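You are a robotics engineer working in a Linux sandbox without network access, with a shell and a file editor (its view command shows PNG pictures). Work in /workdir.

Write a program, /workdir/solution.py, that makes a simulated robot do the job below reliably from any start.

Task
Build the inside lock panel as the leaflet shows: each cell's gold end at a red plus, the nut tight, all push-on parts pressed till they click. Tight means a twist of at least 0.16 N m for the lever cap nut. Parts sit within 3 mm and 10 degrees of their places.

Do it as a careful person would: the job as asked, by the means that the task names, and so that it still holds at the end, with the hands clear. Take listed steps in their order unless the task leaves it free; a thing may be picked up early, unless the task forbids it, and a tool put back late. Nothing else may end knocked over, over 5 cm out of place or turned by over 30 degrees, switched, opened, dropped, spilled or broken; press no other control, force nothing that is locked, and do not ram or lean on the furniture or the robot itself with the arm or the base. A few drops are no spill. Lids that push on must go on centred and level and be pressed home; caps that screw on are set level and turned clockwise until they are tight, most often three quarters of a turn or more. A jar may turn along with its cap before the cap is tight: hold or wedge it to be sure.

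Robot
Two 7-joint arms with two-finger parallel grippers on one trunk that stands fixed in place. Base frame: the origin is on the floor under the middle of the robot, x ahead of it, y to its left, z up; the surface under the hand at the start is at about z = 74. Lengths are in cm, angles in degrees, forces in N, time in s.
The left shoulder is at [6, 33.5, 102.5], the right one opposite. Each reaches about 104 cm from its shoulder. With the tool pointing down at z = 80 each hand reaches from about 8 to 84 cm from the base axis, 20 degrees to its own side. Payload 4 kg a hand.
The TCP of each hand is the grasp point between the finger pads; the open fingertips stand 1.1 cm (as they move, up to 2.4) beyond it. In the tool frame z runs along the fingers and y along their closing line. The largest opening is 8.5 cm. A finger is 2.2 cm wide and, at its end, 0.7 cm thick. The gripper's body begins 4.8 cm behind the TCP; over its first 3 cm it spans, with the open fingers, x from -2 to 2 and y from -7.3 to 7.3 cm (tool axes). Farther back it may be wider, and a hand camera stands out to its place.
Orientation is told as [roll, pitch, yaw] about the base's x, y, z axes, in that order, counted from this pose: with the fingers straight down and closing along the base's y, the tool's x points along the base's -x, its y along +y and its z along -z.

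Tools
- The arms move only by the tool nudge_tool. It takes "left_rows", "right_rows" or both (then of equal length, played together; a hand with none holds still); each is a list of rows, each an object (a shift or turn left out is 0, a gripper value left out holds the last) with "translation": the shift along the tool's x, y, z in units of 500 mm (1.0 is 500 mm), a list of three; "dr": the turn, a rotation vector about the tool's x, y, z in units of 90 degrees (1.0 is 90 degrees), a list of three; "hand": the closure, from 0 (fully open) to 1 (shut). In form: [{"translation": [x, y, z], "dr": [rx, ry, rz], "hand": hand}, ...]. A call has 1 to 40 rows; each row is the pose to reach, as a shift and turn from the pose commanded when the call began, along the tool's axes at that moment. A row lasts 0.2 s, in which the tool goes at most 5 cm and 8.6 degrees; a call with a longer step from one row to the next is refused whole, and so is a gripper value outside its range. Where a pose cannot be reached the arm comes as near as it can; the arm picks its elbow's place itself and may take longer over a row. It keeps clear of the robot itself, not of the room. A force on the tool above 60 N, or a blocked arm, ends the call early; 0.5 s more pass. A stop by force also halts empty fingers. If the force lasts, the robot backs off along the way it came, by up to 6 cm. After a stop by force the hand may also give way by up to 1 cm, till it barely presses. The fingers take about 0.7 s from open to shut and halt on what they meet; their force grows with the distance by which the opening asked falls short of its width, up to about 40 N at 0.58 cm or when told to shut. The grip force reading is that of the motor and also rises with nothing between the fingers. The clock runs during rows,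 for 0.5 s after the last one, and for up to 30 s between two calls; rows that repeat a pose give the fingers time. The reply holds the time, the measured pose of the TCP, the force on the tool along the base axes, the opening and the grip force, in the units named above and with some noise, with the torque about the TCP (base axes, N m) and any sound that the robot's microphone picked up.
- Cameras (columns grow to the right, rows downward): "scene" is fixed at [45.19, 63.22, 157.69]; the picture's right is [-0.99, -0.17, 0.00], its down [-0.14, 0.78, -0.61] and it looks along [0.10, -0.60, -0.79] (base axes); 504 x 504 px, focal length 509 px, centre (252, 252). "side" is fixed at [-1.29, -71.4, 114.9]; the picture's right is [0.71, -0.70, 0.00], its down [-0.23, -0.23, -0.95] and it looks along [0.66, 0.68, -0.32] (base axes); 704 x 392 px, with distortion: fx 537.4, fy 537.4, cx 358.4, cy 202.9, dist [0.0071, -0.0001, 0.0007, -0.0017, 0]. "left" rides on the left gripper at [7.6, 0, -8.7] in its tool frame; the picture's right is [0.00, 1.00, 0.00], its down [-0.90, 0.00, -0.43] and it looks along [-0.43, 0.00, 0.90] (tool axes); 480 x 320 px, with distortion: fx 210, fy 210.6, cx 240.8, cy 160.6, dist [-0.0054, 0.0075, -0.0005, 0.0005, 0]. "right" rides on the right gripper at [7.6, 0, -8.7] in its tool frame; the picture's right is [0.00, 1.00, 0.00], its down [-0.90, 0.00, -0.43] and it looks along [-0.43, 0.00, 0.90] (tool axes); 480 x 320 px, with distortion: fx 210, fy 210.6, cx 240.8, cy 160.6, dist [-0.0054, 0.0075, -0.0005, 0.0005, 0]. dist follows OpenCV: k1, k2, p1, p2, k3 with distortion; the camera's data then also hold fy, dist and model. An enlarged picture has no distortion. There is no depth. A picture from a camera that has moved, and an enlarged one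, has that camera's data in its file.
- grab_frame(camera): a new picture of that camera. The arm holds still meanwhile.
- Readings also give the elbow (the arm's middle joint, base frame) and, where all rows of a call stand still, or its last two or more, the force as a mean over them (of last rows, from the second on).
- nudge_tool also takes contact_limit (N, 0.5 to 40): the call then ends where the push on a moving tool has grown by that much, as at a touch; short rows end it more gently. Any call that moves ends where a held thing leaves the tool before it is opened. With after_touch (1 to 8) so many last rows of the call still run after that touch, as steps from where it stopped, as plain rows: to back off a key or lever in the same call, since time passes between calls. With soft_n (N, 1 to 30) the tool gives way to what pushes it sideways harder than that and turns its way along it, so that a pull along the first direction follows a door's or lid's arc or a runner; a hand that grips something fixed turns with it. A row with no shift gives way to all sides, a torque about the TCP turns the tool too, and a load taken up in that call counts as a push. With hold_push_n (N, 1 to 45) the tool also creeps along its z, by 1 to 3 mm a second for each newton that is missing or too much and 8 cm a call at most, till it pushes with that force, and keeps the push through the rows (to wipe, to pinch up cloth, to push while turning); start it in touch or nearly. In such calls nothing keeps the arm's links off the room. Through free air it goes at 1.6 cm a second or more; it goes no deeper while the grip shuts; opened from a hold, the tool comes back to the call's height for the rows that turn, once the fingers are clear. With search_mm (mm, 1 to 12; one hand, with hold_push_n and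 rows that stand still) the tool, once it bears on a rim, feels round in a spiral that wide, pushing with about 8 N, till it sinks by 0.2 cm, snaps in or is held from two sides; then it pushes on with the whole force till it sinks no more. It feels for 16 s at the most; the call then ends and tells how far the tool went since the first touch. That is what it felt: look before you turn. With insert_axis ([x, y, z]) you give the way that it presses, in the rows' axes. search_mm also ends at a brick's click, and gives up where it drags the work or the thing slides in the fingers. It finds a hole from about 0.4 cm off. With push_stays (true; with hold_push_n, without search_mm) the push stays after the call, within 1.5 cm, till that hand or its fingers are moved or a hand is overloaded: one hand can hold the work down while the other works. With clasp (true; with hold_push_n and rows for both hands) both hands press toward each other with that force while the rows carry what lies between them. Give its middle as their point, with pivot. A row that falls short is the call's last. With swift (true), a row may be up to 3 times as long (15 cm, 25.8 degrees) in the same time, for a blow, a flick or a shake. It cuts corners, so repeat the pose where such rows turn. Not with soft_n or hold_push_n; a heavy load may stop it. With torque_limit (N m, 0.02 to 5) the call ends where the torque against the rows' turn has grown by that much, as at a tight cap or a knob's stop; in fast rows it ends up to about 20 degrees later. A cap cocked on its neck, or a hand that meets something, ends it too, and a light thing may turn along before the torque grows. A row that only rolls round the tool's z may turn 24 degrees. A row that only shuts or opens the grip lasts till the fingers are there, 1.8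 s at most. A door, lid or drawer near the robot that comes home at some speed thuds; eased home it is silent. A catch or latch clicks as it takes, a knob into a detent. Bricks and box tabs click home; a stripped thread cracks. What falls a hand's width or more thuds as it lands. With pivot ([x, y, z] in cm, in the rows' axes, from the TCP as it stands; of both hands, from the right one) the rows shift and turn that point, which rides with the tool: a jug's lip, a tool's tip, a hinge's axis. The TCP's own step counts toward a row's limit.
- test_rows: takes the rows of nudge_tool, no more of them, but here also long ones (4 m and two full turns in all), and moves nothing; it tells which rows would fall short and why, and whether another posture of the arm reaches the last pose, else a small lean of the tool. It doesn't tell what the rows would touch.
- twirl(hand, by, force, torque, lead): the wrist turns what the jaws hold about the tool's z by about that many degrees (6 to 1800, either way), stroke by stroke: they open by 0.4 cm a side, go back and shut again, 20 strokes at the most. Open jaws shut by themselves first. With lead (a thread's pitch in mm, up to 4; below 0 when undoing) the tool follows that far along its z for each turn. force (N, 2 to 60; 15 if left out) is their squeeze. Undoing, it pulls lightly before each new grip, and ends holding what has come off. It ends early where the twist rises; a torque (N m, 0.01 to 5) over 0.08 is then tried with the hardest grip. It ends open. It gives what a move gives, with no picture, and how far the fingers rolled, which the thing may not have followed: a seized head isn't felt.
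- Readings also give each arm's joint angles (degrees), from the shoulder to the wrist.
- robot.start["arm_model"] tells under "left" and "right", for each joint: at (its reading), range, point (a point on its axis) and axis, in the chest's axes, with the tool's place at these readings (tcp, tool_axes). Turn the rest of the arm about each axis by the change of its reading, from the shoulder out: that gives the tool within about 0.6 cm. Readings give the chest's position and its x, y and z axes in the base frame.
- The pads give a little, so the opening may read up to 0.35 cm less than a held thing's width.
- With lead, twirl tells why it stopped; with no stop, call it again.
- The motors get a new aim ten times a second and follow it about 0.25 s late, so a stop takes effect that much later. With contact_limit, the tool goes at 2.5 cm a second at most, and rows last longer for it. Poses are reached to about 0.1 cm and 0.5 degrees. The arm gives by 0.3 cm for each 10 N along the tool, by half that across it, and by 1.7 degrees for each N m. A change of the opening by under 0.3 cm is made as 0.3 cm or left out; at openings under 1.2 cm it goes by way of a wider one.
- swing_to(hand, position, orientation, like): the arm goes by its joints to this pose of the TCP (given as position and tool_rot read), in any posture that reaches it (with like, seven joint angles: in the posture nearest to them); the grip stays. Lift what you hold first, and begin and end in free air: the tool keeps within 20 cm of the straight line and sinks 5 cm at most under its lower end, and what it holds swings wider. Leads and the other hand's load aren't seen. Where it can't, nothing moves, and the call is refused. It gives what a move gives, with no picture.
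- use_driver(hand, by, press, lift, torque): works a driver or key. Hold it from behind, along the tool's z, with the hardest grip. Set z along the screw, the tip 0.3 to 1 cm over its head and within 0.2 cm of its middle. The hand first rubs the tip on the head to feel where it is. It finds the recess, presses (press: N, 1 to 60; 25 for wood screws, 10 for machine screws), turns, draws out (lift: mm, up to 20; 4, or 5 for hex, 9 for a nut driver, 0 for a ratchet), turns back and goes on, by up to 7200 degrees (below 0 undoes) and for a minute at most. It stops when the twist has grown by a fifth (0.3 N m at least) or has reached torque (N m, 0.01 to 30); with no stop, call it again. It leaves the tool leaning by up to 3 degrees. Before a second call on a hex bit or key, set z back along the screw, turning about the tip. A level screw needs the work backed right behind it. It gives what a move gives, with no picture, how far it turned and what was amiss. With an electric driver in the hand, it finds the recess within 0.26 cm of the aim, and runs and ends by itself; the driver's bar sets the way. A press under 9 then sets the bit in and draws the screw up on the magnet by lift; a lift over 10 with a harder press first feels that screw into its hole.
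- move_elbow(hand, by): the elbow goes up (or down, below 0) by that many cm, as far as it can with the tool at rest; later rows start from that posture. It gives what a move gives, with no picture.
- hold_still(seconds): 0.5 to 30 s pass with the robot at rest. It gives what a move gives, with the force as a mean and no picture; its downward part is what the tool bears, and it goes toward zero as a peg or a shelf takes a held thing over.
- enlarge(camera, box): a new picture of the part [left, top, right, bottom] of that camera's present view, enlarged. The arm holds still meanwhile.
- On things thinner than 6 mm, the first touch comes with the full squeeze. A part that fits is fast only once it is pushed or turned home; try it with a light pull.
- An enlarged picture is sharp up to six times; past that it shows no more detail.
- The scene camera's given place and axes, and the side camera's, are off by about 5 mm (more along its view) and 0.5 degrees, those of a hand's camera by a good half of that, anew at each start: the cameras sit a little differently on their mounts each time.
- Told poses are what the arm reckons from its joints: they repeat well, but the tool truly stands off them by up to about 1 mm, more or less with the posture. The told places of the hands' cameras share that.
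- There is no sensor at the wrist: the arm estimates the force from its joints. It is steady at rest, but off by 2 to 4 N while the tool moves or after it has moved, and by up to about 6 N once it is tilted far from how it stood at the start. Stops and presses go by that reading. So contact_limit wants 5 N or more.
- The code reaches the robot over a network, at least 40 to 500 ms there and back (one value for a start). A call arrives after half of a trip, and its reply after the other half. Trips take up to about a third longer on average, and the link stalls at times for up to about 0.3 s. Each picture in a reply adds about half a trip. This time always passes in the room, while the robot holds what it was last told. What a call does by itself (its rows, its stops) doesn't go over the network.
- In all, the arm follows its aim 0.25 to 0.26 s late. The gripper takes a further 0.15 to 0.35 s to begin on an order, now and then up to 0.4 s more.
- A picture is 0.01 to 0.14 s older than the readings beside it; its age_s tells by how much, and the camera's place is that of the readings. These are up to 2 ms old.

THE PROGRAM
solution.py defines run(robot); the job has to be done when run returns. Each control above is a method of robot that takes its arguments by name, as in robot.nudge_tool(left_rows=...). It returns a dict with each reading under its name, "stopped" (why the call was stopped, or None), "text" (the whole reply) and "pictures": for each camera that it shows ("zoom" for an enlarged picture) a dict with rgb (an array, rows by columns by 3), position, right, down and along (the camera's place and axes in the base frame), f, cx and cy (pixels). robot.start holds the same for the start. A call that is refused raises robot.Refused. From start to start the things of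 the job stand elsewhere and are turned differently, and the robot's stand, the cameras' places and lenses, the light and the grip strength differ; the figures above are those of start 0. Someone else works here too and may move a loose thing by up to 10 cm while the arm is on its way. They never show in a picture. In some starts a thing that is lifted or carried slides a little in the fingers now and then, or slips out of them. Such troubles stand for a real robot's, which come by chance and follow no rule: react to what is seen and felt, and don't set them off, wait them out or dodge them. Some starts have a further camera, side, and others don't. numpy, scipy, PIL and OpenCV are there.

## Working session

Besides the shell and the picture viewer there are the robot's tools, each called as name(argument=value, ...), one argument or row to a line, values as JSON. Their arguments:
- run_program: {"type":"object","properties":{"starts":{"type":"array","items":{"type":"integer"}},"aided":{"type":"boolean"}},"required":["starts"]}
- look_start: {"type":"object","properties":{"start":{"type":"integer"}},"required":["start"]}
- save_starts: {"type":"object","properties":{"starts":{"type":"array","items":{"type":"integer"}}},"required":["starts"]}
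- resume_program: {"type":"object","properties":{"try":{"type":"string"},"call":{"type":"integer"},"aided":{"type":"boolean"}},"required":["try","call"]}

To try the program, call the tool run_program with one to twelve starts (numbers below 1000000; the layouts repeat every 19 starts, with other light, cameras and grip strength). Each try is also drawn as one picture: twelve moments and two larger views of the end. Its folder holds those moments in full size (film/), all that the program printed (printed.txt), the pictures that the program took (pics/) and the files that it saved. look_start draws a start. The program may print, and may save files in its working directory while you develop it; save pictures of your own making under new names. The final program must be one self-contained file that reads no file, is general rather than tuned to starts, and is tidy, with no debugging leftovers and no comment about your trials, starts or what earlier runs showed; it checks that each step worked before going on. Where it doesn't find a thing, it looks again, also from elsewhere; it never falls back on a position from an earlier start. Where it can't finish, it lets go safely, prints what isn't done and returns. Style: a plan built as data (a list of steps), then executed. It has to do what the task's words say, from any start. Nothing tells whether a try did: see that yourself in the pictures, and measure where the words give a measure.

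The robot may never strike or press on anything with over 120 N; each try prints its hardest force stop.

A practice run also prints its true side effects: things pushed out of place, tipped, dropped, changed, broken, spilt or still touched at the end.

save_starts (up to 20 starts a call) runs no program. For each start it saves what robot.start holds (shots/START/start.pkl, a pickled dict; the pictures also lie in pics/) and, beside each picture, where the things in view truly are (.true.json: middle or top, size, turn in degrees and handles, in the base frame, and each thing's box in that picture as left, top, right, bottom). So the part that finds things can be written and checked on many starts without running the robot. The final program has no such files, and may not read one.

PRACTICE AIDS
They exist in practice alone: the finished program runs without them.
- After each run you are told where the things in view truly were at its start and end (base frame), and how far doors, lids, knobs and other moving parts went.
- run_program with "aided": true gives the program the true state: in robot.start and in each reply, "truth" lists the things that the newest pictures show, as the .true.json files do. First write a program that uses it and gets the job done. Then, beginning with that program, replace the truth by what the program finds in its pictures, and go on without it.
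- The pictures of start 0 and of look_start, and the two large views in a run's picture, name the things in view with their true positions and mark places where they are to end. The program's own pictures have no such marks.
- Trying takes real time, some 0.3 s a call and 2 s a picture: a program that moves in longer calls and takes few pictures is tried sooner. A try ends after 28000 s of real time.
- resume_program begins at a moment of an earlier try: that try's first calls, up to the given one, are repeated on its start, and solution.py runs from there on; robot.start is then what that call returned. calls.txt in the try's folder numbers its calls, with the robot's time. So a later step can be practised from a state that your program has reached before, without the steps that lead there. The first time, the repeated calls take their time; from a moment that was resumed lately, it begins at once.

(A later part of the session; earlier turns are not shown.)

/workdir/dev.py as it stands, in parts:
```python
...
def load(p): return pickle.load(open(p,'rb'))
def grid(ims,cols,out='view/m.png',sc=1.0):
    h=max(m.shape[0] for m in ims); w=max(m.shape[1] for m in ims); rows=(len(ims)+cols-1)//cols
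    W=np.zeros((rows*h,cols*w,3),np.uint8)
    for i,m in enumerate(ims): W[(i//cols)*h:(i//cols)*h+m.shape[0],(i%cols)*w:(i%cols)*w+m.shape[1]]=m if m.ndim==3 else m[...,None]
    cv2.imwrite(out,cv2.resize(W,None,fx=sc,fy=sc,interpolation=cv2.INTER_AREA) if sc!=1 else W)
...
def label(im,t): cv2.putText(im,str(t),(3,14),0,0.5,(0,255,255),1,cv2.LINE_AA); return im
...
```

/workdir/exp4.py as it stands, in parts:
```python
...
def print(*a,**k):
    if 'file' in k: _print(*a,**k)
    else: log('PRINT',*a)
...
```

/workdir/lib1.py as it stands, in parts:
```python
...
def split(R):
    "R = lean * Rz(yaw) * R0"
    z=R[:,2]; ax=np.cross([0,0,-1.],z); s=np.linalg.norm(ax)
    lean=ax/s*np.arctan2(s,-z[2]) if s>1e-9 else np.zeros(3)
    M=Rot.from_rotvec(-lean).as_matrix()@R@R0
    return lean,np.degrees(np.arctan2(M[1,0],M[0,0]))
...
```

run_program(
  starts=[156,157,158,159,160,161,162,163,164,165],
)

```text
start 156: the program ran to its end; ended at 1640 s after 773 calls; force stops 0; side effects: none; picture: runs/050_start156/film.png
truly, at the start (base frame, cm): large trim ring middle [44.9, 35.0, 74.4], turned 54.0 degrees; medium trim ring middle [40.4, 16.1, 74.4], turned -17.0 degrees; small trim ring middle [37.8, 2.6, 74.4], turned -58.0 degrees; paddle lever middle [59.2, 28.3, 75.2], turned 1.0 degrees; battery cell middle [41.7, -17.4, 74.7], turned -55.0 degrees; battery cell middle [48.4, -31.7, 75.0], turned -87.0 degrees; battery cell middle [33.8, -40.1, 74.7], turned -178.0 degrees; battery cell middle [46.5, -44.3, 75.3], turned -107.0 degrees; lever cap nut middle [55.6, 18.2, 74.7], turned 68.0 degrees; turn piece middle [63.3, -0.3, 75.0], turned -14.0 degrees; privacy button middle [40.4, 9.8, 74.8], turned 78.0 degrees; lamp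 lens middle [44.6, -0.9, 74.6], turned 56.0 degrees; radio module middle [65.3, -28.1, 74.5], turned 118.0 degrees; cell bay cover middle [70.7, -40.5, 74.6], turned 121.0 degrees; inside panel shell middle [54.0, -5.0, 78.1], turned -90.0 degrees; cell rest middle [45.1, -40.9, 74.5], turned -78.0 degrees
truly, at the end (base frame, cm): large trim ring middle [54.0, -3.8, 77.9], turned -46.0 degrees; medium trim ring middle [54.0, 1.9, 77.9], turned 42.0 degrees; small trim ring middle [54.1, 6.7, 77.9], turned 2.0 degrees; paddle lever middle [49.7, -3.7, 79.5], turned -91.0 degrees; battery cell middle [54.0, -17.8, 76.6], turned -90.0 degrees; battery cell middle [54.0, -14.1, 76.6], turned -90.0 degrees; battery cell middle [54.0, -19.5, 76.6], turned 90.0 degrees; battery cell middle [54.0, -15.9, 76.6], turned 90.0 degrees; lever cap nut middle [54.0, -3.7, 81.4], turned 32.0 degrees; turn piece middle [54.1, 1.9, 79.4], turned -91.0 degrees; privacy button middle [54.1, 6.7, 79.1], turned 118.0 degrees; lamp lens middle [54.1, 10.2, 78.2], turned -4.0 degrees; radio module middle [54.0, -10.7, 76.7], turned -90.0 degrees; cell bay cover middle [53.9, -14.5, 77.9], turned -90.0 degrees; cell rest middle [45.1, -40.9, 74.5], turned -78.0 degrees

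start 157: the program ran to its end; ended at 1473 s after 778 calls; force stops 0; side effects: none; picture: runs/050_start157/film.png
truly, at the start (base frame, cm): large trim ring middle [71.7, 42.8, 74.4], turned 172.0 degrees; medium trim ring middle [52.1, 30.4, 74.4], turned 12.0 degrees; small trim ring middle [62.5, 25.7, 74.4], turned 141.0 degrees; paddle lever middle [46.1, 42.6, 75.2], turned -95.0 degrees; battery cell middle [46.3, -23.0, 75.3], turned 61.0 degrees; battery cell middle [41.9, -28.9, 75.0], turned -100.0 degrees; battery cell middle [41.7, -37.1, 74.7], turned -11.0 degrees; battery cell middle [56.4, -47.7, 74.7], turned 12.0 degrees; lever cap nut middle [47.8, 21.9, 74.7], turned -155.0 degrees; turn piece middle [44.5, 34.7, 75.0], turned 106.0 degrees; privacy button middle [54.0, -23.2, 74.8], turned 15.0 degrees; lamp lens middle [69.9, -7.8, 74.6], turned -106.0 degrees; radio module middle [49.9, -9.8, 74.5], turned -1.0 degrees; cell bay cover middle [64.9, -35.9, 74.6], turned -25.0 degrees; inside panel shell middle [59.0, 0.0, 78.1], turned -90.0 degrees; cell rest middle [47.5, -32.0, 74.5], turned -90.0 degrees
truly, at the end (base frame, cm): large trim ring middle [59.0, 1.1, 77.9], turned 53.0 degrees; medium trim ring middle [58.9, 6.7, 77.9], turned -67.0 degrees; small trim ring middle [58.9, 11.5, 77.9], turned 62.0 degrees; paddle lever middle [54.6, 1.2, 79.5], turned -91.0 degrees; battery cell middle [59.2, -12.9, 76.6], turned -90.0 degrees; battery cell middle [59.1, -11.0, 76.6], turned 90.0 degrees; battery cell middle [59.1, -9.2, 76.6], turned -90.0 degrees; battery cell middle [59.2, -14.7, 76.6], turned 91.0 degrees; lever cap nut middle [59.0, 1.2, 81.4], turned 111.0 degrees; turn piece middle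 [58.9, 6.8, 79.4], turned 90.0 degrees; privacy button middle [58.9, 11.6, 79.1], turned 76.0 degrees; lamp lens middle [58.9, 15.1, 78.2], turned -146.0 degrees; radio module middle [59.0, -5.8, 76.7], turned -91.0 degrees; cell bay cover middle [59.0, -9.6, 77.9], turned 90.0 degrees; cell rest middle [47.5, -32.0, 74.5], turned -90.0 degrees
Trouble: the cell is not where it was seen.

start 158: the program ran to its end; ended at 1918 s after 834 calls; force stops 0; side effects: none; picture: runs/050_start158/film.png
truly, at the start (base frame, cm): large trim ring middle [54.3, 25.6, 74.4], turned 142.0 degrees; medium trim ring middle [59.1, 44.7, 74.4], turned -145.0 degrees; small trim ring middle [47.1, 13.7, 74.4], turned 154.0 degrees; paddle lever middle [71.2, 36.1, 75.2], turned -138.0 degrees; battery cell middle [52.8, -8.8, 74.7], turned 66.0 degrees; battery cell middle [52.5, -29.7, 75.3], turned -90.0 degrees; battery cell middle [52.9, -37.3, 75.3], turned 178.0 degrees; battery cell middle [60.8, -44.9, 74.7], turned -179.0 degrees; lever cap nut middle [49.5, 8.2, 74.7], turned -151.0 degrees; turn piece middle [80.9, 7.7, 75.0], turned -88.0 degrees; privacy button middle [55.8, -3.2, 74.8], turned 38.0 degrees; lamp lens middle [54.8, -17.9, 74.6], turned 168.0 degrees; radio module middle [49.4, -17.7, 74.5], turned 8.0 degrees; cell bay cover middle [74.8, -32.1, 74.6], turned -147.0 degrees; inside panel shell middle [64.0, 0.0, 78.1], turned -90.0 degrees; cell rest middle [52.5, -32.0, 74.5], turned -90.0 degrees
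truly, at the end (base frame, cm): large trim ring middle [64.0, 1.4, 77.9], turned 23.0 degrees; medium trim ring middle [64.0, 6.9, 77.9], turned 115.0 degrees; small trim ring middle [64.1, 11.7, 77.9], turned 94.0 degrees; paddle lever middle [59.7, 1.4, 79.5], turned -91.0 degrees; battery cell middle [64.0, -9.0, 76.6], turned -90.0 degrees; battery cell middle [64.0, -14.6, 76.6], turned 90.0 degrees; battery cell middle [64.0, -12.8, 76.6], turned -91.0 degrees; battery cell middle [64.0, -10.9, 76.6], turned 90.0 degrees; lever cap nut middle [64.0, 1.3, 81.4], turned 152.0 degrees; turn piece middle [64.1, 6.9, 79.4], turned 89.0 degrees; privacy button middle [64.1, 11.7, 79.1], turned -44.0 degrees; lamp lens middle [64.1, 15.2, 78.2], turned 107.0 degrees; radio module middle [64.0, -5.7, 76.7], turned -92.0 degrees; cell bay cover middle [63.9, -9.5, 77.9], turned -90.0 degrees; cell rest middle [52.5, -32.0, 74.5], turned -90.0 degrees
Trouble: the left hand was stopped on its way: stopped (left hand): the held thing left the tool; the commanded pose is now the measured one.
Trouble: the turn piece on its side lay awkwardly, and is put down elsewhere.

start 159: the program ran to its end; ended at 1619 s after 743 calls; force stops 0; side effects: none; picture: runs/050_start159/film.png
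truly, at the start (base frame, cm): large trim ring middle [38.8, 43.7, 74.4], turned -112.0 degrees; medium trim ring middle [50.9, 31.3, 74.4], turned 170.0 degrees; small trim ring middle [69.2, 17.9, 74.4], turned -61.0 degrees; paddle lever middle [57.3, 43.5, 75.2], turned 118.0 degrees; battery cell middle [39.2, -14.4, 74.7], turned -129.0 degrees; battery cell middle [36.5, -30.5, 75.0], turned 109.0 degrees; battery cell middle [34.6, -39.8, 74.7], turned -152.0 degrees; battery cell middle [42.8, -43.3, 75.1], turned 166.0 degrees; lever cap nut middle [56.2, 24.1, 74.7], turned -16.0 degrees; turn piece middle [66.7, 34.7, 75.0], turned -81.0 degrees; privacy button middle [38.3, 4.9, 74.8], turned -134.0 degrees; lamp lens middle [43.7, 3.4, 74.6], turned 170.0 degrees; radio module middle [69.6, -4.6, 74.5], turned 175.0 degrees; cell bay cover middle [66.7, -27.3, 74.6], turned -147.0 degrees; inside panel shell middle [54.0, 0.0, 78.1], turned -90.0 degrees; cell rest middle [42.4, -32.8, 74.5], turned -89.0 degrees
truly, at the end (base frame, cm): large trim ring middle [54.1, 1.1, 77.9], turned 128.0 degrees; medium trim ring middle [54.1, 6.7, 77.9], turned 90.0 degrees; small trim ring middle [54.2, 11.5, 77.9], turned -102.0 degrees; paddle lever middle [49.7, 1.2, 79.5], turned -91.0 degrees; battery cell middle [54.0, -11.1, 76.6], turned 90.0 degrees; battery cell middle [54.0, -13.0, 76.6], turned -90.0 degrees; battery cell middle [53.9, -14.7, 76.6], turned 90.0 degrees; battery cell middle [54.0, -9.3, 76.6], turned -90.0 degrees; lever cap nut middle [54.0, 1.1, 81.4], turned -114.0 degrees; turn piece middle [54.1, 6.7, 79.4], turned -90.0 degrees; privacy button middle [54.1, 11.5, 79.1], turned -154.0 degrees; lamp lens middle [54.1,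 15.0, 78.2], turned 109.0 degrees; radio module middle [54.0, -5.9, 76.7], turned -89.0 degrees; cell bay cover middle [53.9, -9.7, 77.9], turned -90.0 degrees; cell rest middle [42.4, -32.8, 74.5], turned -89.0 degrees

start 160: the program ran to its end; ended at 1779 s after 920 calls; force stops 0; side effects: none; picture: runs/050_start160/film.png
truly, at the start (base frame, cm): large trim ring middle [49.0, 45.9, 74.4], turned 173.0 degrees; medium trim ring middle [39.0, 33.6, 74.4], turned 172.0 degrees; small trim ring middle [33.3, 9.9, 74.4], turned 62.0 degrees; paddle lever middle [65.7, 39.0, 75.2], turned 175.0 degrees; battery cell middle [57.2, -18.1, 74.7], turned 158.0 degrees; battery cell middle [41.2, -22.1, 75.0], turned -52.0 degrees; battery cell middle [48.1, -21.3, 74.7], turned 23.0 degrees; battery cell middle [39.3, -40.5, 74.7], turned -62.0 degrees; lever cap nut middle [58.2, 25.3, 74.7], turned 106.0 degrees; turn piece middle [36.1, 4.1, 75.0], turned -104.0 degrees; privacy button middle [41.9, 20.6, 74.8], turned 34.0 degrees; lamp lens middle [34.0, 31.2, 74.6], turned 118.0 degrees; radio module middle [35.6, 16.4, 74.5], turned -10.0 degrees; cell bay cover middle [57.7, -30.1, 74.6], turned -80.0 degrees; inside panel shell middle [49.0, 5.0, 78.1], turned -90.0 degrees; cell rest middle [35.8, -24.2, 74.5], turned -89.0 degrees
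truly, at the end (base frame, cm): large trim ring middle [49.0, 6.2, 77.9], turned -84.0 degrees; medium trim ring middle [49.0, 11.8, 77.9], turned 73.0 degrees; small trim ring middle [49.1, 16.6, 77.9], turned 141.0 degrees; paddle lever middle [44.7, 6.2, 79.5], turned -91.0 degrees; battery cell middle [49.0, -4.2, 76.6], turned -91.0 degrees; battery cell middle [49.0, -9.6, 76.6], turned 90.0 degrees; battery cell middle [49.0, -7.8, 76.6], turned -91.0 degrees; battery cell middle [49.0, -6.1, 76.6], turned -90.0 degrees; lever cap nut middle [49.0, 6.2, 81.4], turned -29.0 degrees; turn piece middle [49.1, 11.8, 79.4], turned -91.0 degrees; privacy button middle [49.1, 16.6, 79.1], turned 115.0 degrees; lamp lens middle [49.1, 20.1, 78.2], turned 57.0 degrees; radio module middle [49.0, -0.8, 76.7], turned -89.0 degrees; cell bay cover middle [48.9, -4.6, 77.9], turned 90.0 degrees; cell rest middle [35.8, -24.2, 74.5], turned -89.0 degrees
Trouble: the cell has shifted in the fingers.
Trouble: the cell is not where it was seen.
Trouble: the right hand was stopped on its way: stopped (right hand): the held thing left the tool; the commanded pose is now the measured one.
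Trouble: the large trim ring has shifted in the fingers.
Trouble: the left hand was stopped on its way: stopped in row 5 (left hand): the held thing left the tool; the commanded pose is now the measured one.

start 161: the program ran to its end; ended at 3822 s after 1768 calls; force stops 0; side effects: none; picture: runs/050_start161/film.png
truly, at the start (base frame, cm): large trim ring middle [47.6, 42.9, 74.4], turned 55.0 degrees; medium trim ring middle [27.3, 38.2, 74.4], turned -87.0 degrees; small trim ring middle [55.3, 39.3, 74.4], turned -18.0 degrees; paddle lever middle [56.2, 28.2, 75.2], turned 15.0 degrees; battery cell middle [33.8, -9.4, 74.7], turned 96.0 degrees; battery cell middle [25.3, -15.8, 74.7], turned 160.0 degrees; battery cell middle [42.1, -14.9, 74.7], turned -126.0 degrees; battery cell middle [28.5, -35.5, 74.7], turned 23.0 degrees; lever cap nut middle [43.4, 34.0, 74.7], turned 24.0 degrees; turn piece middle [32.1, -7.4, 75.0], turned 42.0 degrees; privacy button middle [27.4, 15.1, 74.8], turned -162.0 degrees; lamp lens middle [52.3, -0.7, 74.6], turned -126.0 degrees; radio module middle [26.6, 4.4, 74.5], turned -108.0 degrees; cell bay cover middle [55.8, -23.7, 74.6], turned -78.0 degrees; inside panel shell middle [44.0, 10.0, 78.1], turned -90.0 degrees; cell rest middle [32.5, -22.0, 74.5], turned -90.0 degrees
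truly, at the end (base frame, cm): large trim ring middle [44.0, 11.3, 77.9], turned -26.0 degrees; medium trim ring middle [44.1, 16.9, 77.9], turned -127.0 degrees; small trim ring middle [44.1, 21.7, 77.9], turned -99.0 degrees; paddle lever middle [39.7, 11.3, 79.5], turned -91.0 degrees; battery cell middle [44.0, 0.8, 76.6], turned 90.0 degrees; battery cell middle [44.0, -1.0, 76.6], turned 90.0 degrees; battery cell middle [44.0, -2.8, 76.6], turned -90.0 degrees; battery cell middle [44.0, -4.5, 76.6], turned 90.0 degrees; lever cap nut middle [44.0, 11.2, 81.4], turned -90.0 degrees; turn piece middle [44.1, 16.8, 79.4], turned 90.0 degrees; privacy button middle [44.1, 21.6, 79.1], turned -142.0 degrees; lamp lens middle [44.1, 25.1, 78.2], turned 153.0 degrees; radio module middle [44.0, 4.2, 76.7], turned 91.0 degrees; cell bay cover middle [43.9, 0.4, 77.9], turned -90.0 degrees; cell rest middle [32.5, -22.0, 74.5], turned -90.0 degrees
Trouble: the right hand was stopped on its way: stopped (right hand): the held thing left the tool; the commanded pose is now the measured one.
Trouble: the radio module on a long edge is not where it was seen.
Trouble: the fingers did not get round the radio module on a long edge.
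Trouble: the radio module did not go home.
Trouble: the radio module did not go home.
Trouble: the radio module did not go home.
Trouble: the fingers did not get round the radio module.
Trouble: the radio module did not go home.
Trouble: the radio module did not go home.
Trouble: the radio module did not go home.
Trouble: the radio module on a short edge lay awkwardly, and is put down elsewhere.

start 162: the program ran to its end; ended at 1679 s after 770 calls; force stops 0; side effects: none; picture: runs/050_start162/film.png
truly, at the start (base frame, cm): large trim ring middle [41.3, -9.8, 74.4], turned 19.0 degrees; medium trim ring middle [48.9, 15.5, 74.4], turned 78.0 degrees; small trim ring middle [46.6, 29.8, 74.4], turned 151.0 degrees; paddle lever middle [60.4, 16.4, 75.2], turned 4.0 degrees; battery cell middle [40.9, -27.6, 74.7], turned -83.0 degrees; battery cell middle [34.7, -36.9, 74.7], turned 136.0 degrees; battery cell middle [42.9, -41.7, 75.3], turned 169.0 degrees; battery cell middle [48.7, -36.2, 74.7], turned 80.0 degrees; lever cap nut middle [63.7, -6.9, 74.7], turned 150.0 degrees; turn piece middle [65.2, 26.4, 75.0], turned 7.0 degrees; privacy button middle [40.6, 22.9, 74.8], turned -95.0 degrees; lamp lens middle [43.9, -0.4, 74.6], turned -99.0 degrees; radio module middle [37.8, -22.1, 74.5], turned 88.0 degrees; cell bay cover middle [60.4, -40.5, 74.6], turned -32.0 degrees; inside panel shell middle [54.0, -10.0, 78.1], turned -90.0 degrees; cell rest middle [42.5, -42.0, 74.5], turned -90.0 degrees
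truly, at the end (base frame, cm): large trim ring middle [54.1, -8.8, 77.9], turned 19.0 degrees; medium trim ring middle [54.1, -3.2, 77.9], turned 17.0 degrees; small trim ring middle [54.2, 1.6, 77.9], turned 91.0 degrees; paddle lever middle [49.7, -8.7, 79.5], turned -91.0 degrees; battery cell middle [54.0, -20.9, 76.6], turned 90.0 degrees; battery cell middle [54.0, -19.1, 76.6], turned -90.0 degrees; battery cell middle [54.0, -24.6, 76.6], turned 90.0 degrees; battery cell middle [54.0, -22.8, 76.6], turned -90.0 degrees; lever cap nut middle [54.0, -8.8, 81.4], turned -88.0 degrees; turn piece middle [54.1, -3.2, 79.4], turned 90.0 degrees; privacy button middle [54.1, 1.6, 79.1], turned -54.0 degrees; lamp lens middle [54.1, 5.1, 78.2], turned -139.0 degrees; radio module middle [54.0, -15.8, 76.7], turned -89.0 degrees; cell bay cover middle [53.9, -19.6, 77.9], turned 90.0 degrees; cell rest middle [42.5, -41.9, 74.5], turned -90.0 degrees
Trouble: the paddle lever is not where it was seen.

start 163: the program ran to its end; ended at 1433 s after 758 calls; force stops 0; side effects: none; picture: runs/050_start163/film.png
truly, at the start (base frame, cm): large trim ring middle [51.1, 38.4, 74.4], turned 72.0 degrees; medium trim ring middle [42.4, 27.8, 74.4], turned 16.0 degrees; small trim ring middle [52.6, 14.3, 74.4], turned -45.0 degrees; paddle lever middle [68.0, 20.3, 75.2], turned 18.0 degrees; battery cell middle [44.8, -27.7, 74.7], turned -172.0 degrees; battery cell middle [40.3, -35.9, 74.7], turned 71.0 degrees; battery cell middle [40.1, -45.2, 74.7], turned -63.0 degrees; battery cell middle [46.5, -56.5, 74.7], turned -90.0 degrees; lever cap nut middle [70.4, 11.0, 74.7], turned -1.0 degrees; turn piece middle [48.8, -14.1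, 75.0], turned -128.0 degrees; privacy button middle [44.6, 18.1, 74.8], turned 90.0 degrees; lamp lens middle [42.3, -15.5, 74.6], turned -11.0 degrees; radio module middle [47.2, -21.2, 74.5], turned -133.0 degrees; cell bay cover middle [69.7, -27.0, 74.6], turned -97.0 degrees; inside panel shell middle [59.0, -10.0, 78.1], turned -90.0 degrees; cell rest middle [47.5, -42.0, 74.5], turned -90.0 degrees
truly, at the end (base frame, cm): large trim ring middle [59.0, -8.8, 77.9], turned -48.0 degrees; medium trim ring middle [59.0, -3.3, 77.9], turned -65.0 degrees; small trim ring middle [59.1, 1.5, 77.9], turned -7.0 degrees; paddle lever middle [54.7, -8.8, 79.5], turned -91.0 degrees; battery cell middle [59.0, -19.2, 76.6], turned -90.0 degrees; battery cell middle [59.0, -21.1, 76.6], turned 89.0 degrees; battery cell middle [59.0, -22.9, 76.6], turned -90.0 degrees; battery cell middle [59.0, -24.7, 76.6], turned 90.0 degrees; lever cap nut middle [59.0, -8.9, 81.4], turned -8.0 degrees; turn piece middle [59.1, -3.3, 79.4], turned -90.0 degrees; privacy button middle [59.1, 1.5, 79.1], turned 129.0 degrees; lamp lens middle [59.1, 5.0, 78.2], turned -52.0 degrees; radio module middle [59.0, -15.9, 76.7], turned -89.0 degrees; cell bay cover middle [58.9, -19.7, 77.9], turned -90.0 degrees; cell rest middle [47.5, -42.0, 74.5], turned -90.0 degrees
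Trouble: the left hand was stopped on its way: stopped in row 4 (left hand): the held thing left the tool; the commanded pose is now the measured one.

start 164: the program ran to its end; ended at 1656 s after 804 calls; force stops 0; side effects: none; picture: runs/050_start164/film.png
truly, at the start (base frame, cm): large trim ring middle [43.9, 32.6, 74.4], turned -78.0 degrees; medium trim ring middle [42.7, 39.8, 74.4], turned 114.0 degrees; small trim ring middle [42.2, 21.4, 74.4], turned -121.0 degrees; paddle lever middle [72.0, 28.0, 75.2], turned 165.0 degrees; battery cell middle [46.8, -19.6, 74.7], turned 43.0 degrees; battery cell middle [55.9, -24.9, 74.7], turned 85.0 degrees; battery cell middle [51.4, -39.5, 75.3], turned -99.0 degrees; battery cell middle [42.6, -36.9, 74.7], turned -153.0 degrees; lever cap nut middle [53.2, 31.4, 74.7], turned 121.0 degrees; turn piece middle [70.8, 3.9, 75.0], turned 164.0 degrees; privacy button middle [67.5, -2.5, 74.8], turned -105.0 degrees; lamp lens middle [38.5, 3.7, 74.6], turned 164.0 degrees; radio module middle [71.7, -12.6, 74.5], turned 109.0 degrees; cell bay cover middle [71.0, -28.4, 74.6], turned -61.0 degrees; cell rest middle [51.8, -37.2, 74.5], turned -99.0 degrees; inside panel shell middle [59.0, -5.0, 78.1], turned -90.0 degrees
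truly, at the end (base frame, cm): large trim ring middle [59.0, -3.8, 77.9], turned -138.0 degrees; medium trim ring middle [59.0, 1.8, 77.9], turned 12.0 degrees; small trim ring middle [59.1, 6.5, 77.9], turned -81.0 degrees; paddle lever middle [54.7, -3.7, 79.5], turned -91.0 degrees; battery cell middle [59.0, -14.2, 76.6], turned -90.0 degrees; battery cell middle [59.0, -19.6, 76.6], turned 90.0 degrees; battery cell middle [59.0, -17.9, 76.6], turned -90.0 degrees; battery cell middle [59.0, -16.0, 76.6], turned 89.0 degrees; lever cap nut middle [59.0, -3.8, 81.4], turned 28.0 degrees; turn piece middle [59.1, 1.8, 79.4], turned 90.0 degrees; privacy button middle [59.1, 6.6, 79.1], turned 15.0 degrees; lamp lens middle [59.1, 10.1, 78.2], turned 124.0 degrees; radio module middle [59.0, -10.8, 76.7], turned -90.0 degrees; cell bay cover middle [58.9, -14.6, 77.9], turned 90.0 degrees; cell rest middle [51.8, -37.2, 74.5], turned -99.0 degrees
Trouble: the right hand was stopped on its way: stopped (right hand): the held thing left the tool; the commanded pose is now the measured one.

start 165: the program ran to its end; ended at 1709 s after 847 calls; force stops 0; side effects: none; picture: runs/050_start165/film.png
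truly, at the start (base frame, cm): large trim ring middle [75.6, 12.1, 74.4], turned 29.0 degrees; medium trim ring middle [49.4, 18.3, 74.4], turned -116.0 degrees; small trim ring middle [47.3, 27.9, 74.4], turned -57.0 degrees; paddle lever middle [58.9, 22.8, 75.2], turned 146.0 degrees; battery cell middle [59.9, -28.5, 74.7], turned 31.0 degrees; battery cell middle [52.5, -34.7, 75.3], turned -90.0 degrees; battery cell middle [63.4, -37.9, 74.7], turned -107.0 degrees; battery cell middle [57.7, -56.3, 74.7], turned -41.0 degrees; lever cap nut middle [77.6, 3.6, 74.7], turned 66.0 degrees; turn piece middle [76.1, -10.9, 75.0], turned -149.0 degrees; privacy button middle [52.4, -1.4, 74.8], turned -163.0 degrees; lamp lens middle [45.7, -36.8, 74.6], turned -152.0 degrees; radio module middle [44.4, -44.6, 74.5], turned -49.0 degrees; cell bay cover middle [76.7, -37.5, 74.6], turned -37.0 degrees; cell rest middle [52.5, -37.0, 74.5], turned -90.0 degrees; inside panel shell middle [64.0, -5.0, 78.1], turned -90.0 degrees
truly, at the end (base frame, cm): large trim ring middle [64.1, -3.8, 77.9], turned 88.0 degrees; medium trim ring middle [64.1, 1.7, 77.9], turned 164.0 degrees; small trim ring middle [64.1, 6.5, 77.9], turned -138.0 degrees; paddle lever middle [59.7, -3.7, 79.5], turned -91.0 degrees; battery cell middle [64.0, -16.0, 76.6], turned -90.0 degrees; battery cell middle [64.0, -19.6, 76.6], turned 90.0 degrees; battery cell middle [64.0, -14.2, 76.6], turned -90.0 degrees; battery cell middle [64.0, -17.8, 76.6], turned -90.0 degrees; lever cap nut middle [64.0, -3.8, 81.4], turned 66.0 degrees; turn piece middle [64.1, 1.8, 79.4], turned 90.0 degrees; privacy button middle [64.1, 6.6, 79.1], turned 177.0 degrees; lamp lens middle [64.1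, 10.1, 78.2], turned 145.0 degrees; radio module middle [64.0, -10.8, 76.7], turned -89.0 degrees; cell bay cover middle [63.9, -14.6, 77.9], turned 90.0 degrees; cell rest middle [52.5, -37.0, 74.5], turned -90.0 degrees
Trouble: the lamp lens is not where it was seen.
```

```bash
cd /workdir && cmp solution.py /tmp/sol_050.py && echo same && cat pol.py && ./py pol.py 050 156:54:-5 157:59:0 158:64:0 159:54:0 160:49:5 161:44:10 162:54:-10 163:59:-10 164:59:-5 165:64:-5; cat rp.py; head -5 runs/050_start161/calls.txt
```

```text
same
# pol.py RUN start:x:y ... : the bay from above, empty and just before the cover goes on
import sys,json,glob,os,cv2,numpy as np
def lab(im,t): cv2.putText(im,str(t),(3,14),0,0.5,(0,255,255),1,cv2.LINE_AA); return im
def rect(f,c,z):
    j=json.load(open(f[:-3]+'json')); im=cv2.imread(f); s=24
    ys,xs=np.meshgrid(np.arange(-4.6,4.6,1/s),np.arange(-3.6,3.6,1/s),indexing='ij')
    P=np.stack([c[0]+xs,c[1]-11.9-ys,0*xs+z],-1)-j['position']
    d=P@j['along']; u=j['f']*(P@j['right'])/d+j['cx']; v=j['f']*(P@j['down'])/d+j['cy']
    return cv2.remap(im,u.astype(np.float32),v.astype(np.float32),cv2.INTER_CUBIC)
run=sys.argv[1]; cols=[]
for a in sys.argv[2:]:
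    s,x,y=a.split(':'); c=np.array([float(x),float(y),77.5])
    fs=sorted(glob.glob(f'runs/{run}_start{s}/pics/*_zoom.png'),key=lambda f:int(os.path.basename(f).split('_')[0]))
    ov=[]
    for f in fs:
        j=json.load(open(f[:-3]+'json')); d=c-j['position']
        if abs(np.linalg.norm(d)-30)<0.4 and abs(j['along']@d/np.linalg.norm(d)-0.964)<0.006 and j['f']<420: ov.append(f)
    if 'V' in os.environ: print(s,[os.path.basename(f)[:3] for f in ov])
    cols.append(np.vstack([lab(rect(ov[0],c,76.2),s),max((rect(f,c,77.0) for f in ov),key=lambda m:((m[...,1]>1.4*m[...,2].astype(float)+10)&(m[...,1]>m[...,0])).sum())]))
rows=[np.hstack(cols[i:i+5]+[0*cols[0]]*(5-len(cols[i:i+5]))) for i in range(0,len(cols),5)]
cv2.imwrite('view/m.png',np.vstack(rows))
# rp.py run a b [scale] : montage of a try's own pictures between two calls
from dev import *
run,a,b=sys.argv[1],int(sys.argv[2]),int(sys.argv[3]); sc=float(sys.argv[4]) if len(sys.argv)>4 else 0.6
ims=[]
for f in sorted(glob.glob(f'runs/{run}/pics/*_zoom.png'),key=lambda f:int(os.path.basename(f).split('_')[0])):
    n=int(os.path.basename(f).split('_')[0])
    if a<=n<=b: ims.append(label(cv2.imread(f),n))
grid(ims,4 if sc>0.5 else 6,sc=sc)
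1 1.3 s nudge_tool
2 2.4 s nudge_tool
3 16.5 s swing_to
4 22.0 s swing_to
5 22.2 s enlarge
```

View /workdir/view/m.png

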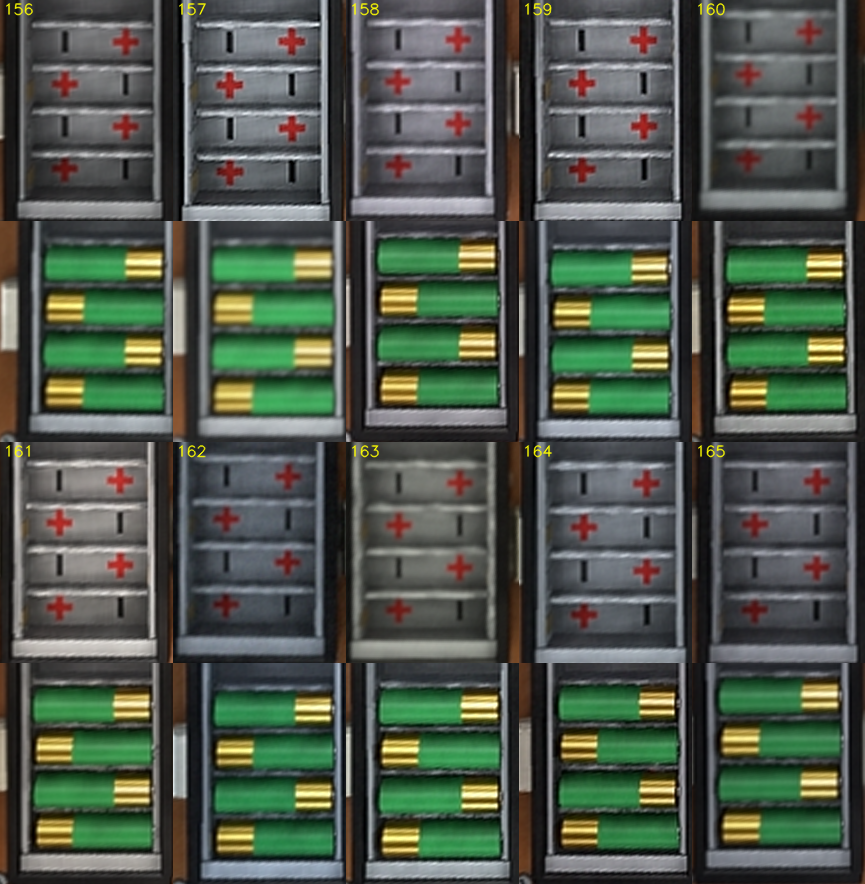

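```bash
cd /workdir && cat > m161.py <<'EOF'
from dev import *
import json
run='050_start161'; fs=sorted(glob.glob(f'runs/{run}/pics/*_zoom.png'),key=lambda f:int(os.path.basename(f).split('_')[0]))
ims=[]
for f in fs:
    n=int(os.path.basename(f).split('_')[0]); j=json.load(open(f[:-3]+'json')); im=cv2.imread(f)
    b=((im[...,0].astype(int)-im[...,2]>70)&(im[...,0].astype(int)-im[...,1]>45)).sum()
    if 50<n<1250 and b>1800: ims.append(label(im,n))
print(len(ims)); pickle.dump(ims,open('/tmp/ims.pkl','wb'))
grid(ims[:60],8,sc=0.5)
EOF
./py m161.py; ls runs/050_start161/ runs/050_start161/pics | head -12; ls runs/050_start161/pics | wc -l; sed -n '100,110p' runs/050_start161/calls.txt
```

```text
85
runs/050_start161/:
calls.txt
film
film.png
pics
printed.txt
solution.py

runs/050_start161/pics:
000_left.json
000_left.png
000_right.json
928
100 255.5 s nudge_tool
101 257.0 s nudge_tool
102 257.2 s enlarge
103 259.1 s nudge_tool
104 265.7 s swing_to
105 266.8 s nudge_tool
106 268.3 s nudge_tool
107 270.2 s nudge_tool
108 271.4 s swing_to
109 271.6 s enlarge
110 275.9 s swing_to
```

View /workdir/view/m.png

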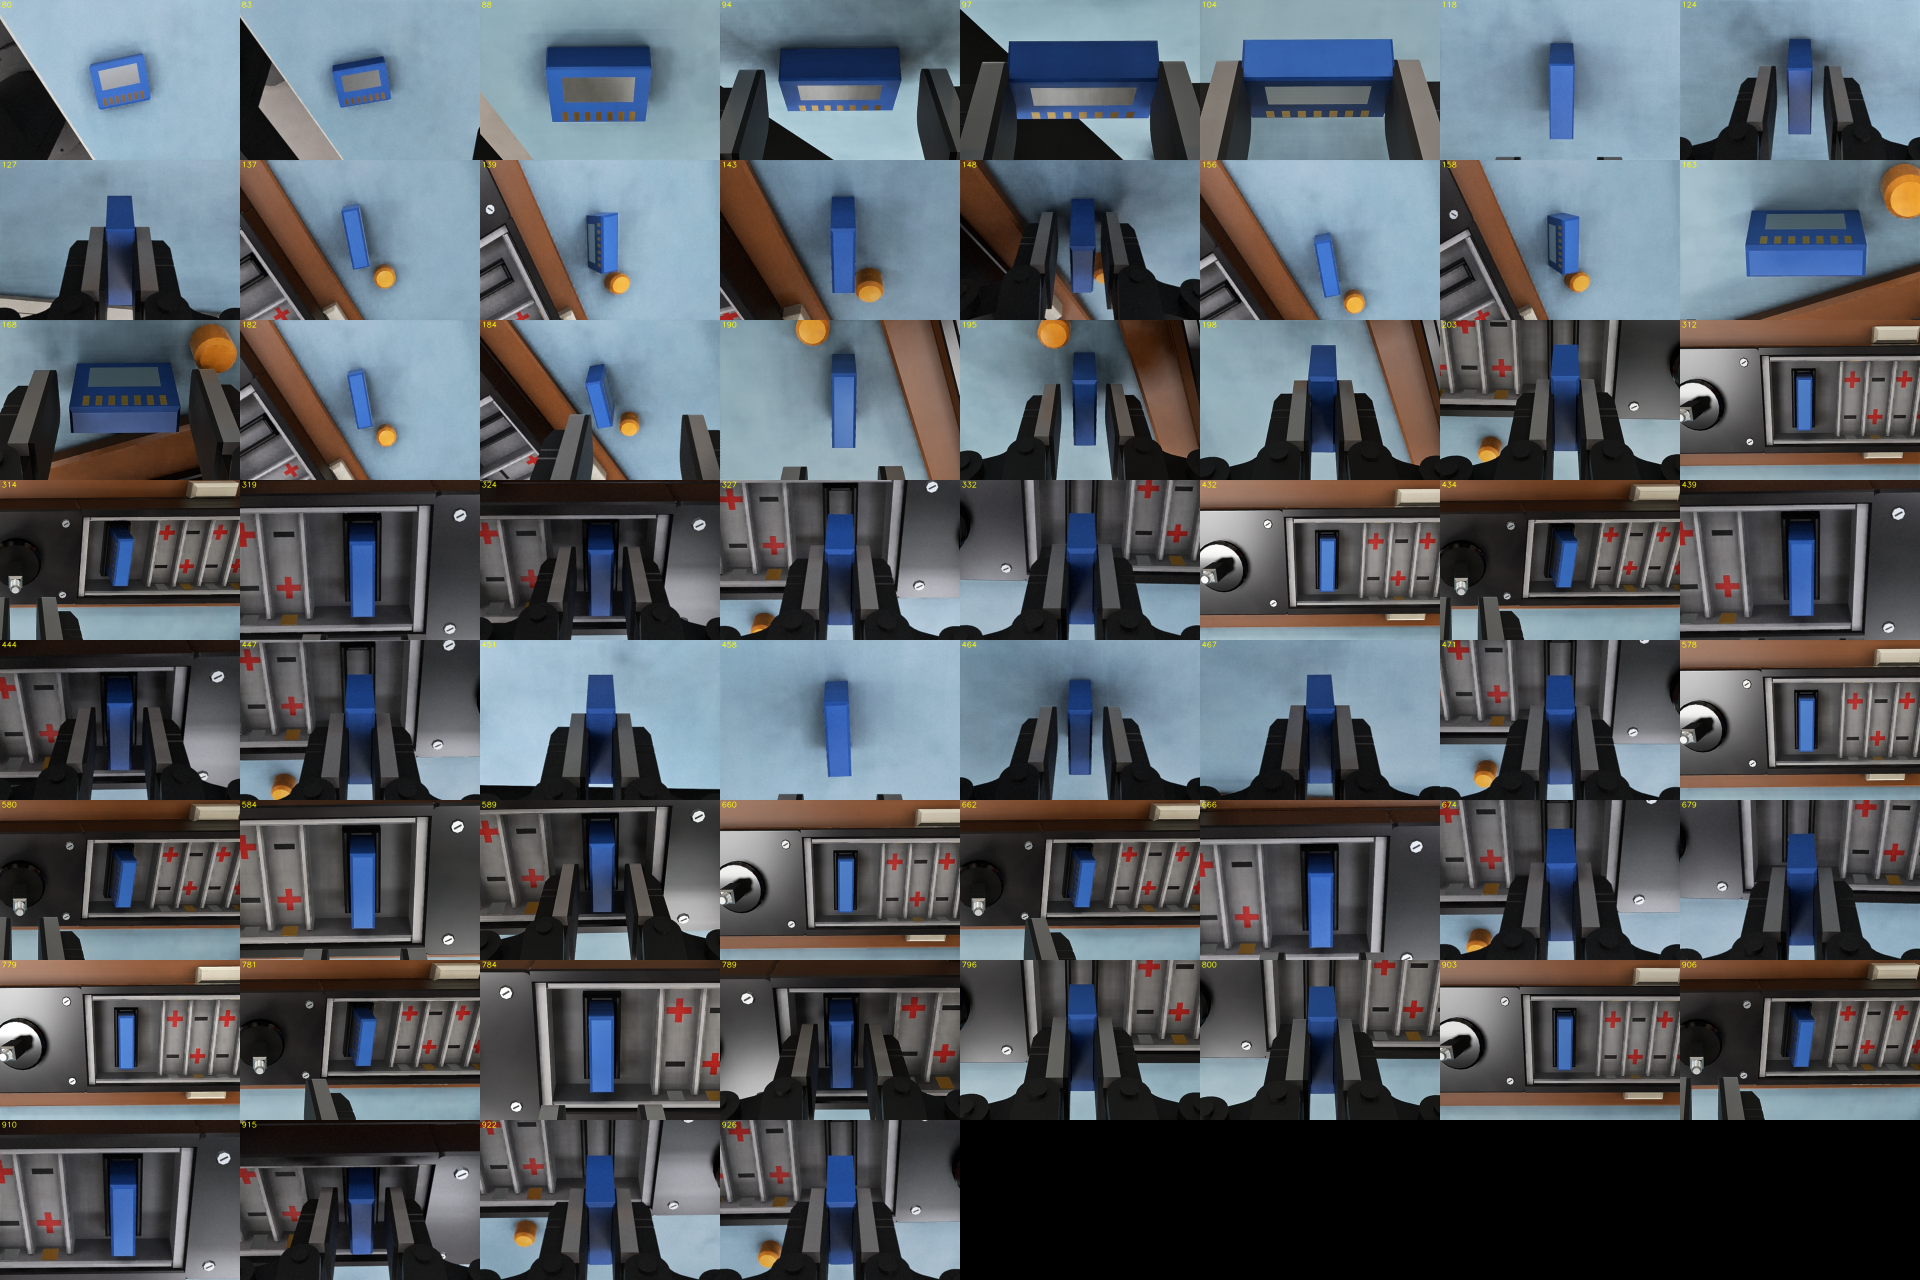

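```bash
cd /workdir && cat > m161b.py <<'EOF'
from dev import *
run='050_start161'; ims=[]
for n in (139,158,182,184,314,434,580,662,781,906):
    im=cv2.imread(f'runs/{run}/pics/{n:03d}_zoom.png'); h,w=im.shape[:2]; c=im[h//2-85:h//2+85,w//2-85:w//2+85]
    c=((c/255.)**0.7*255).astype(np.uint8); ims.append(label(cv2.resize(c,None,fx=2,fy=2,interpolation=cv2.INTER_CUBIC),n))
rest=pickle.load(open('/tmp/ims.pkl','rb'))[60:]
ims+=[cv2.resize(m,(340,227)) for m in rest[:20]]
grid(ims,5)
EOF
./py m161b.py; sed -n '/^def likeliest/,/^def disc/p' src/e_chart.py; sed -n '/^def colours_agree/,/^def measure(/p' src/e_chart.py
```

```text
def likeliest(found, views, part):
    """Of several kinds with their poses, the one that the pictures speak for, the part upright in case of doubt."""
    return max(found, key=lambda option: evidence(*option, views) + 5 * (option[0] is part), default=None)


def disc(radius):
def colours_agree(kind, T, view):
    """The least share of any colour's probes that show it."""
    shares = [1.0]
    for colour, points in kind.probes.items():
        points = apply(T, points)
        points = points[view.shows(points)]
        if len(points):
            seen = view.colours(view.project(points)[None])
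            seen[..., 0] *= np.where(seen[..., 0] > 250, 1.3, 1.0)  # An overexposed red is brighter than it reads.
            shares.append(likeness(colour, seen / (TABLE_TINT * view.table_colour[1])).mean())
    return min(shares)


def measure(kind, T, view, span=0.8):
```

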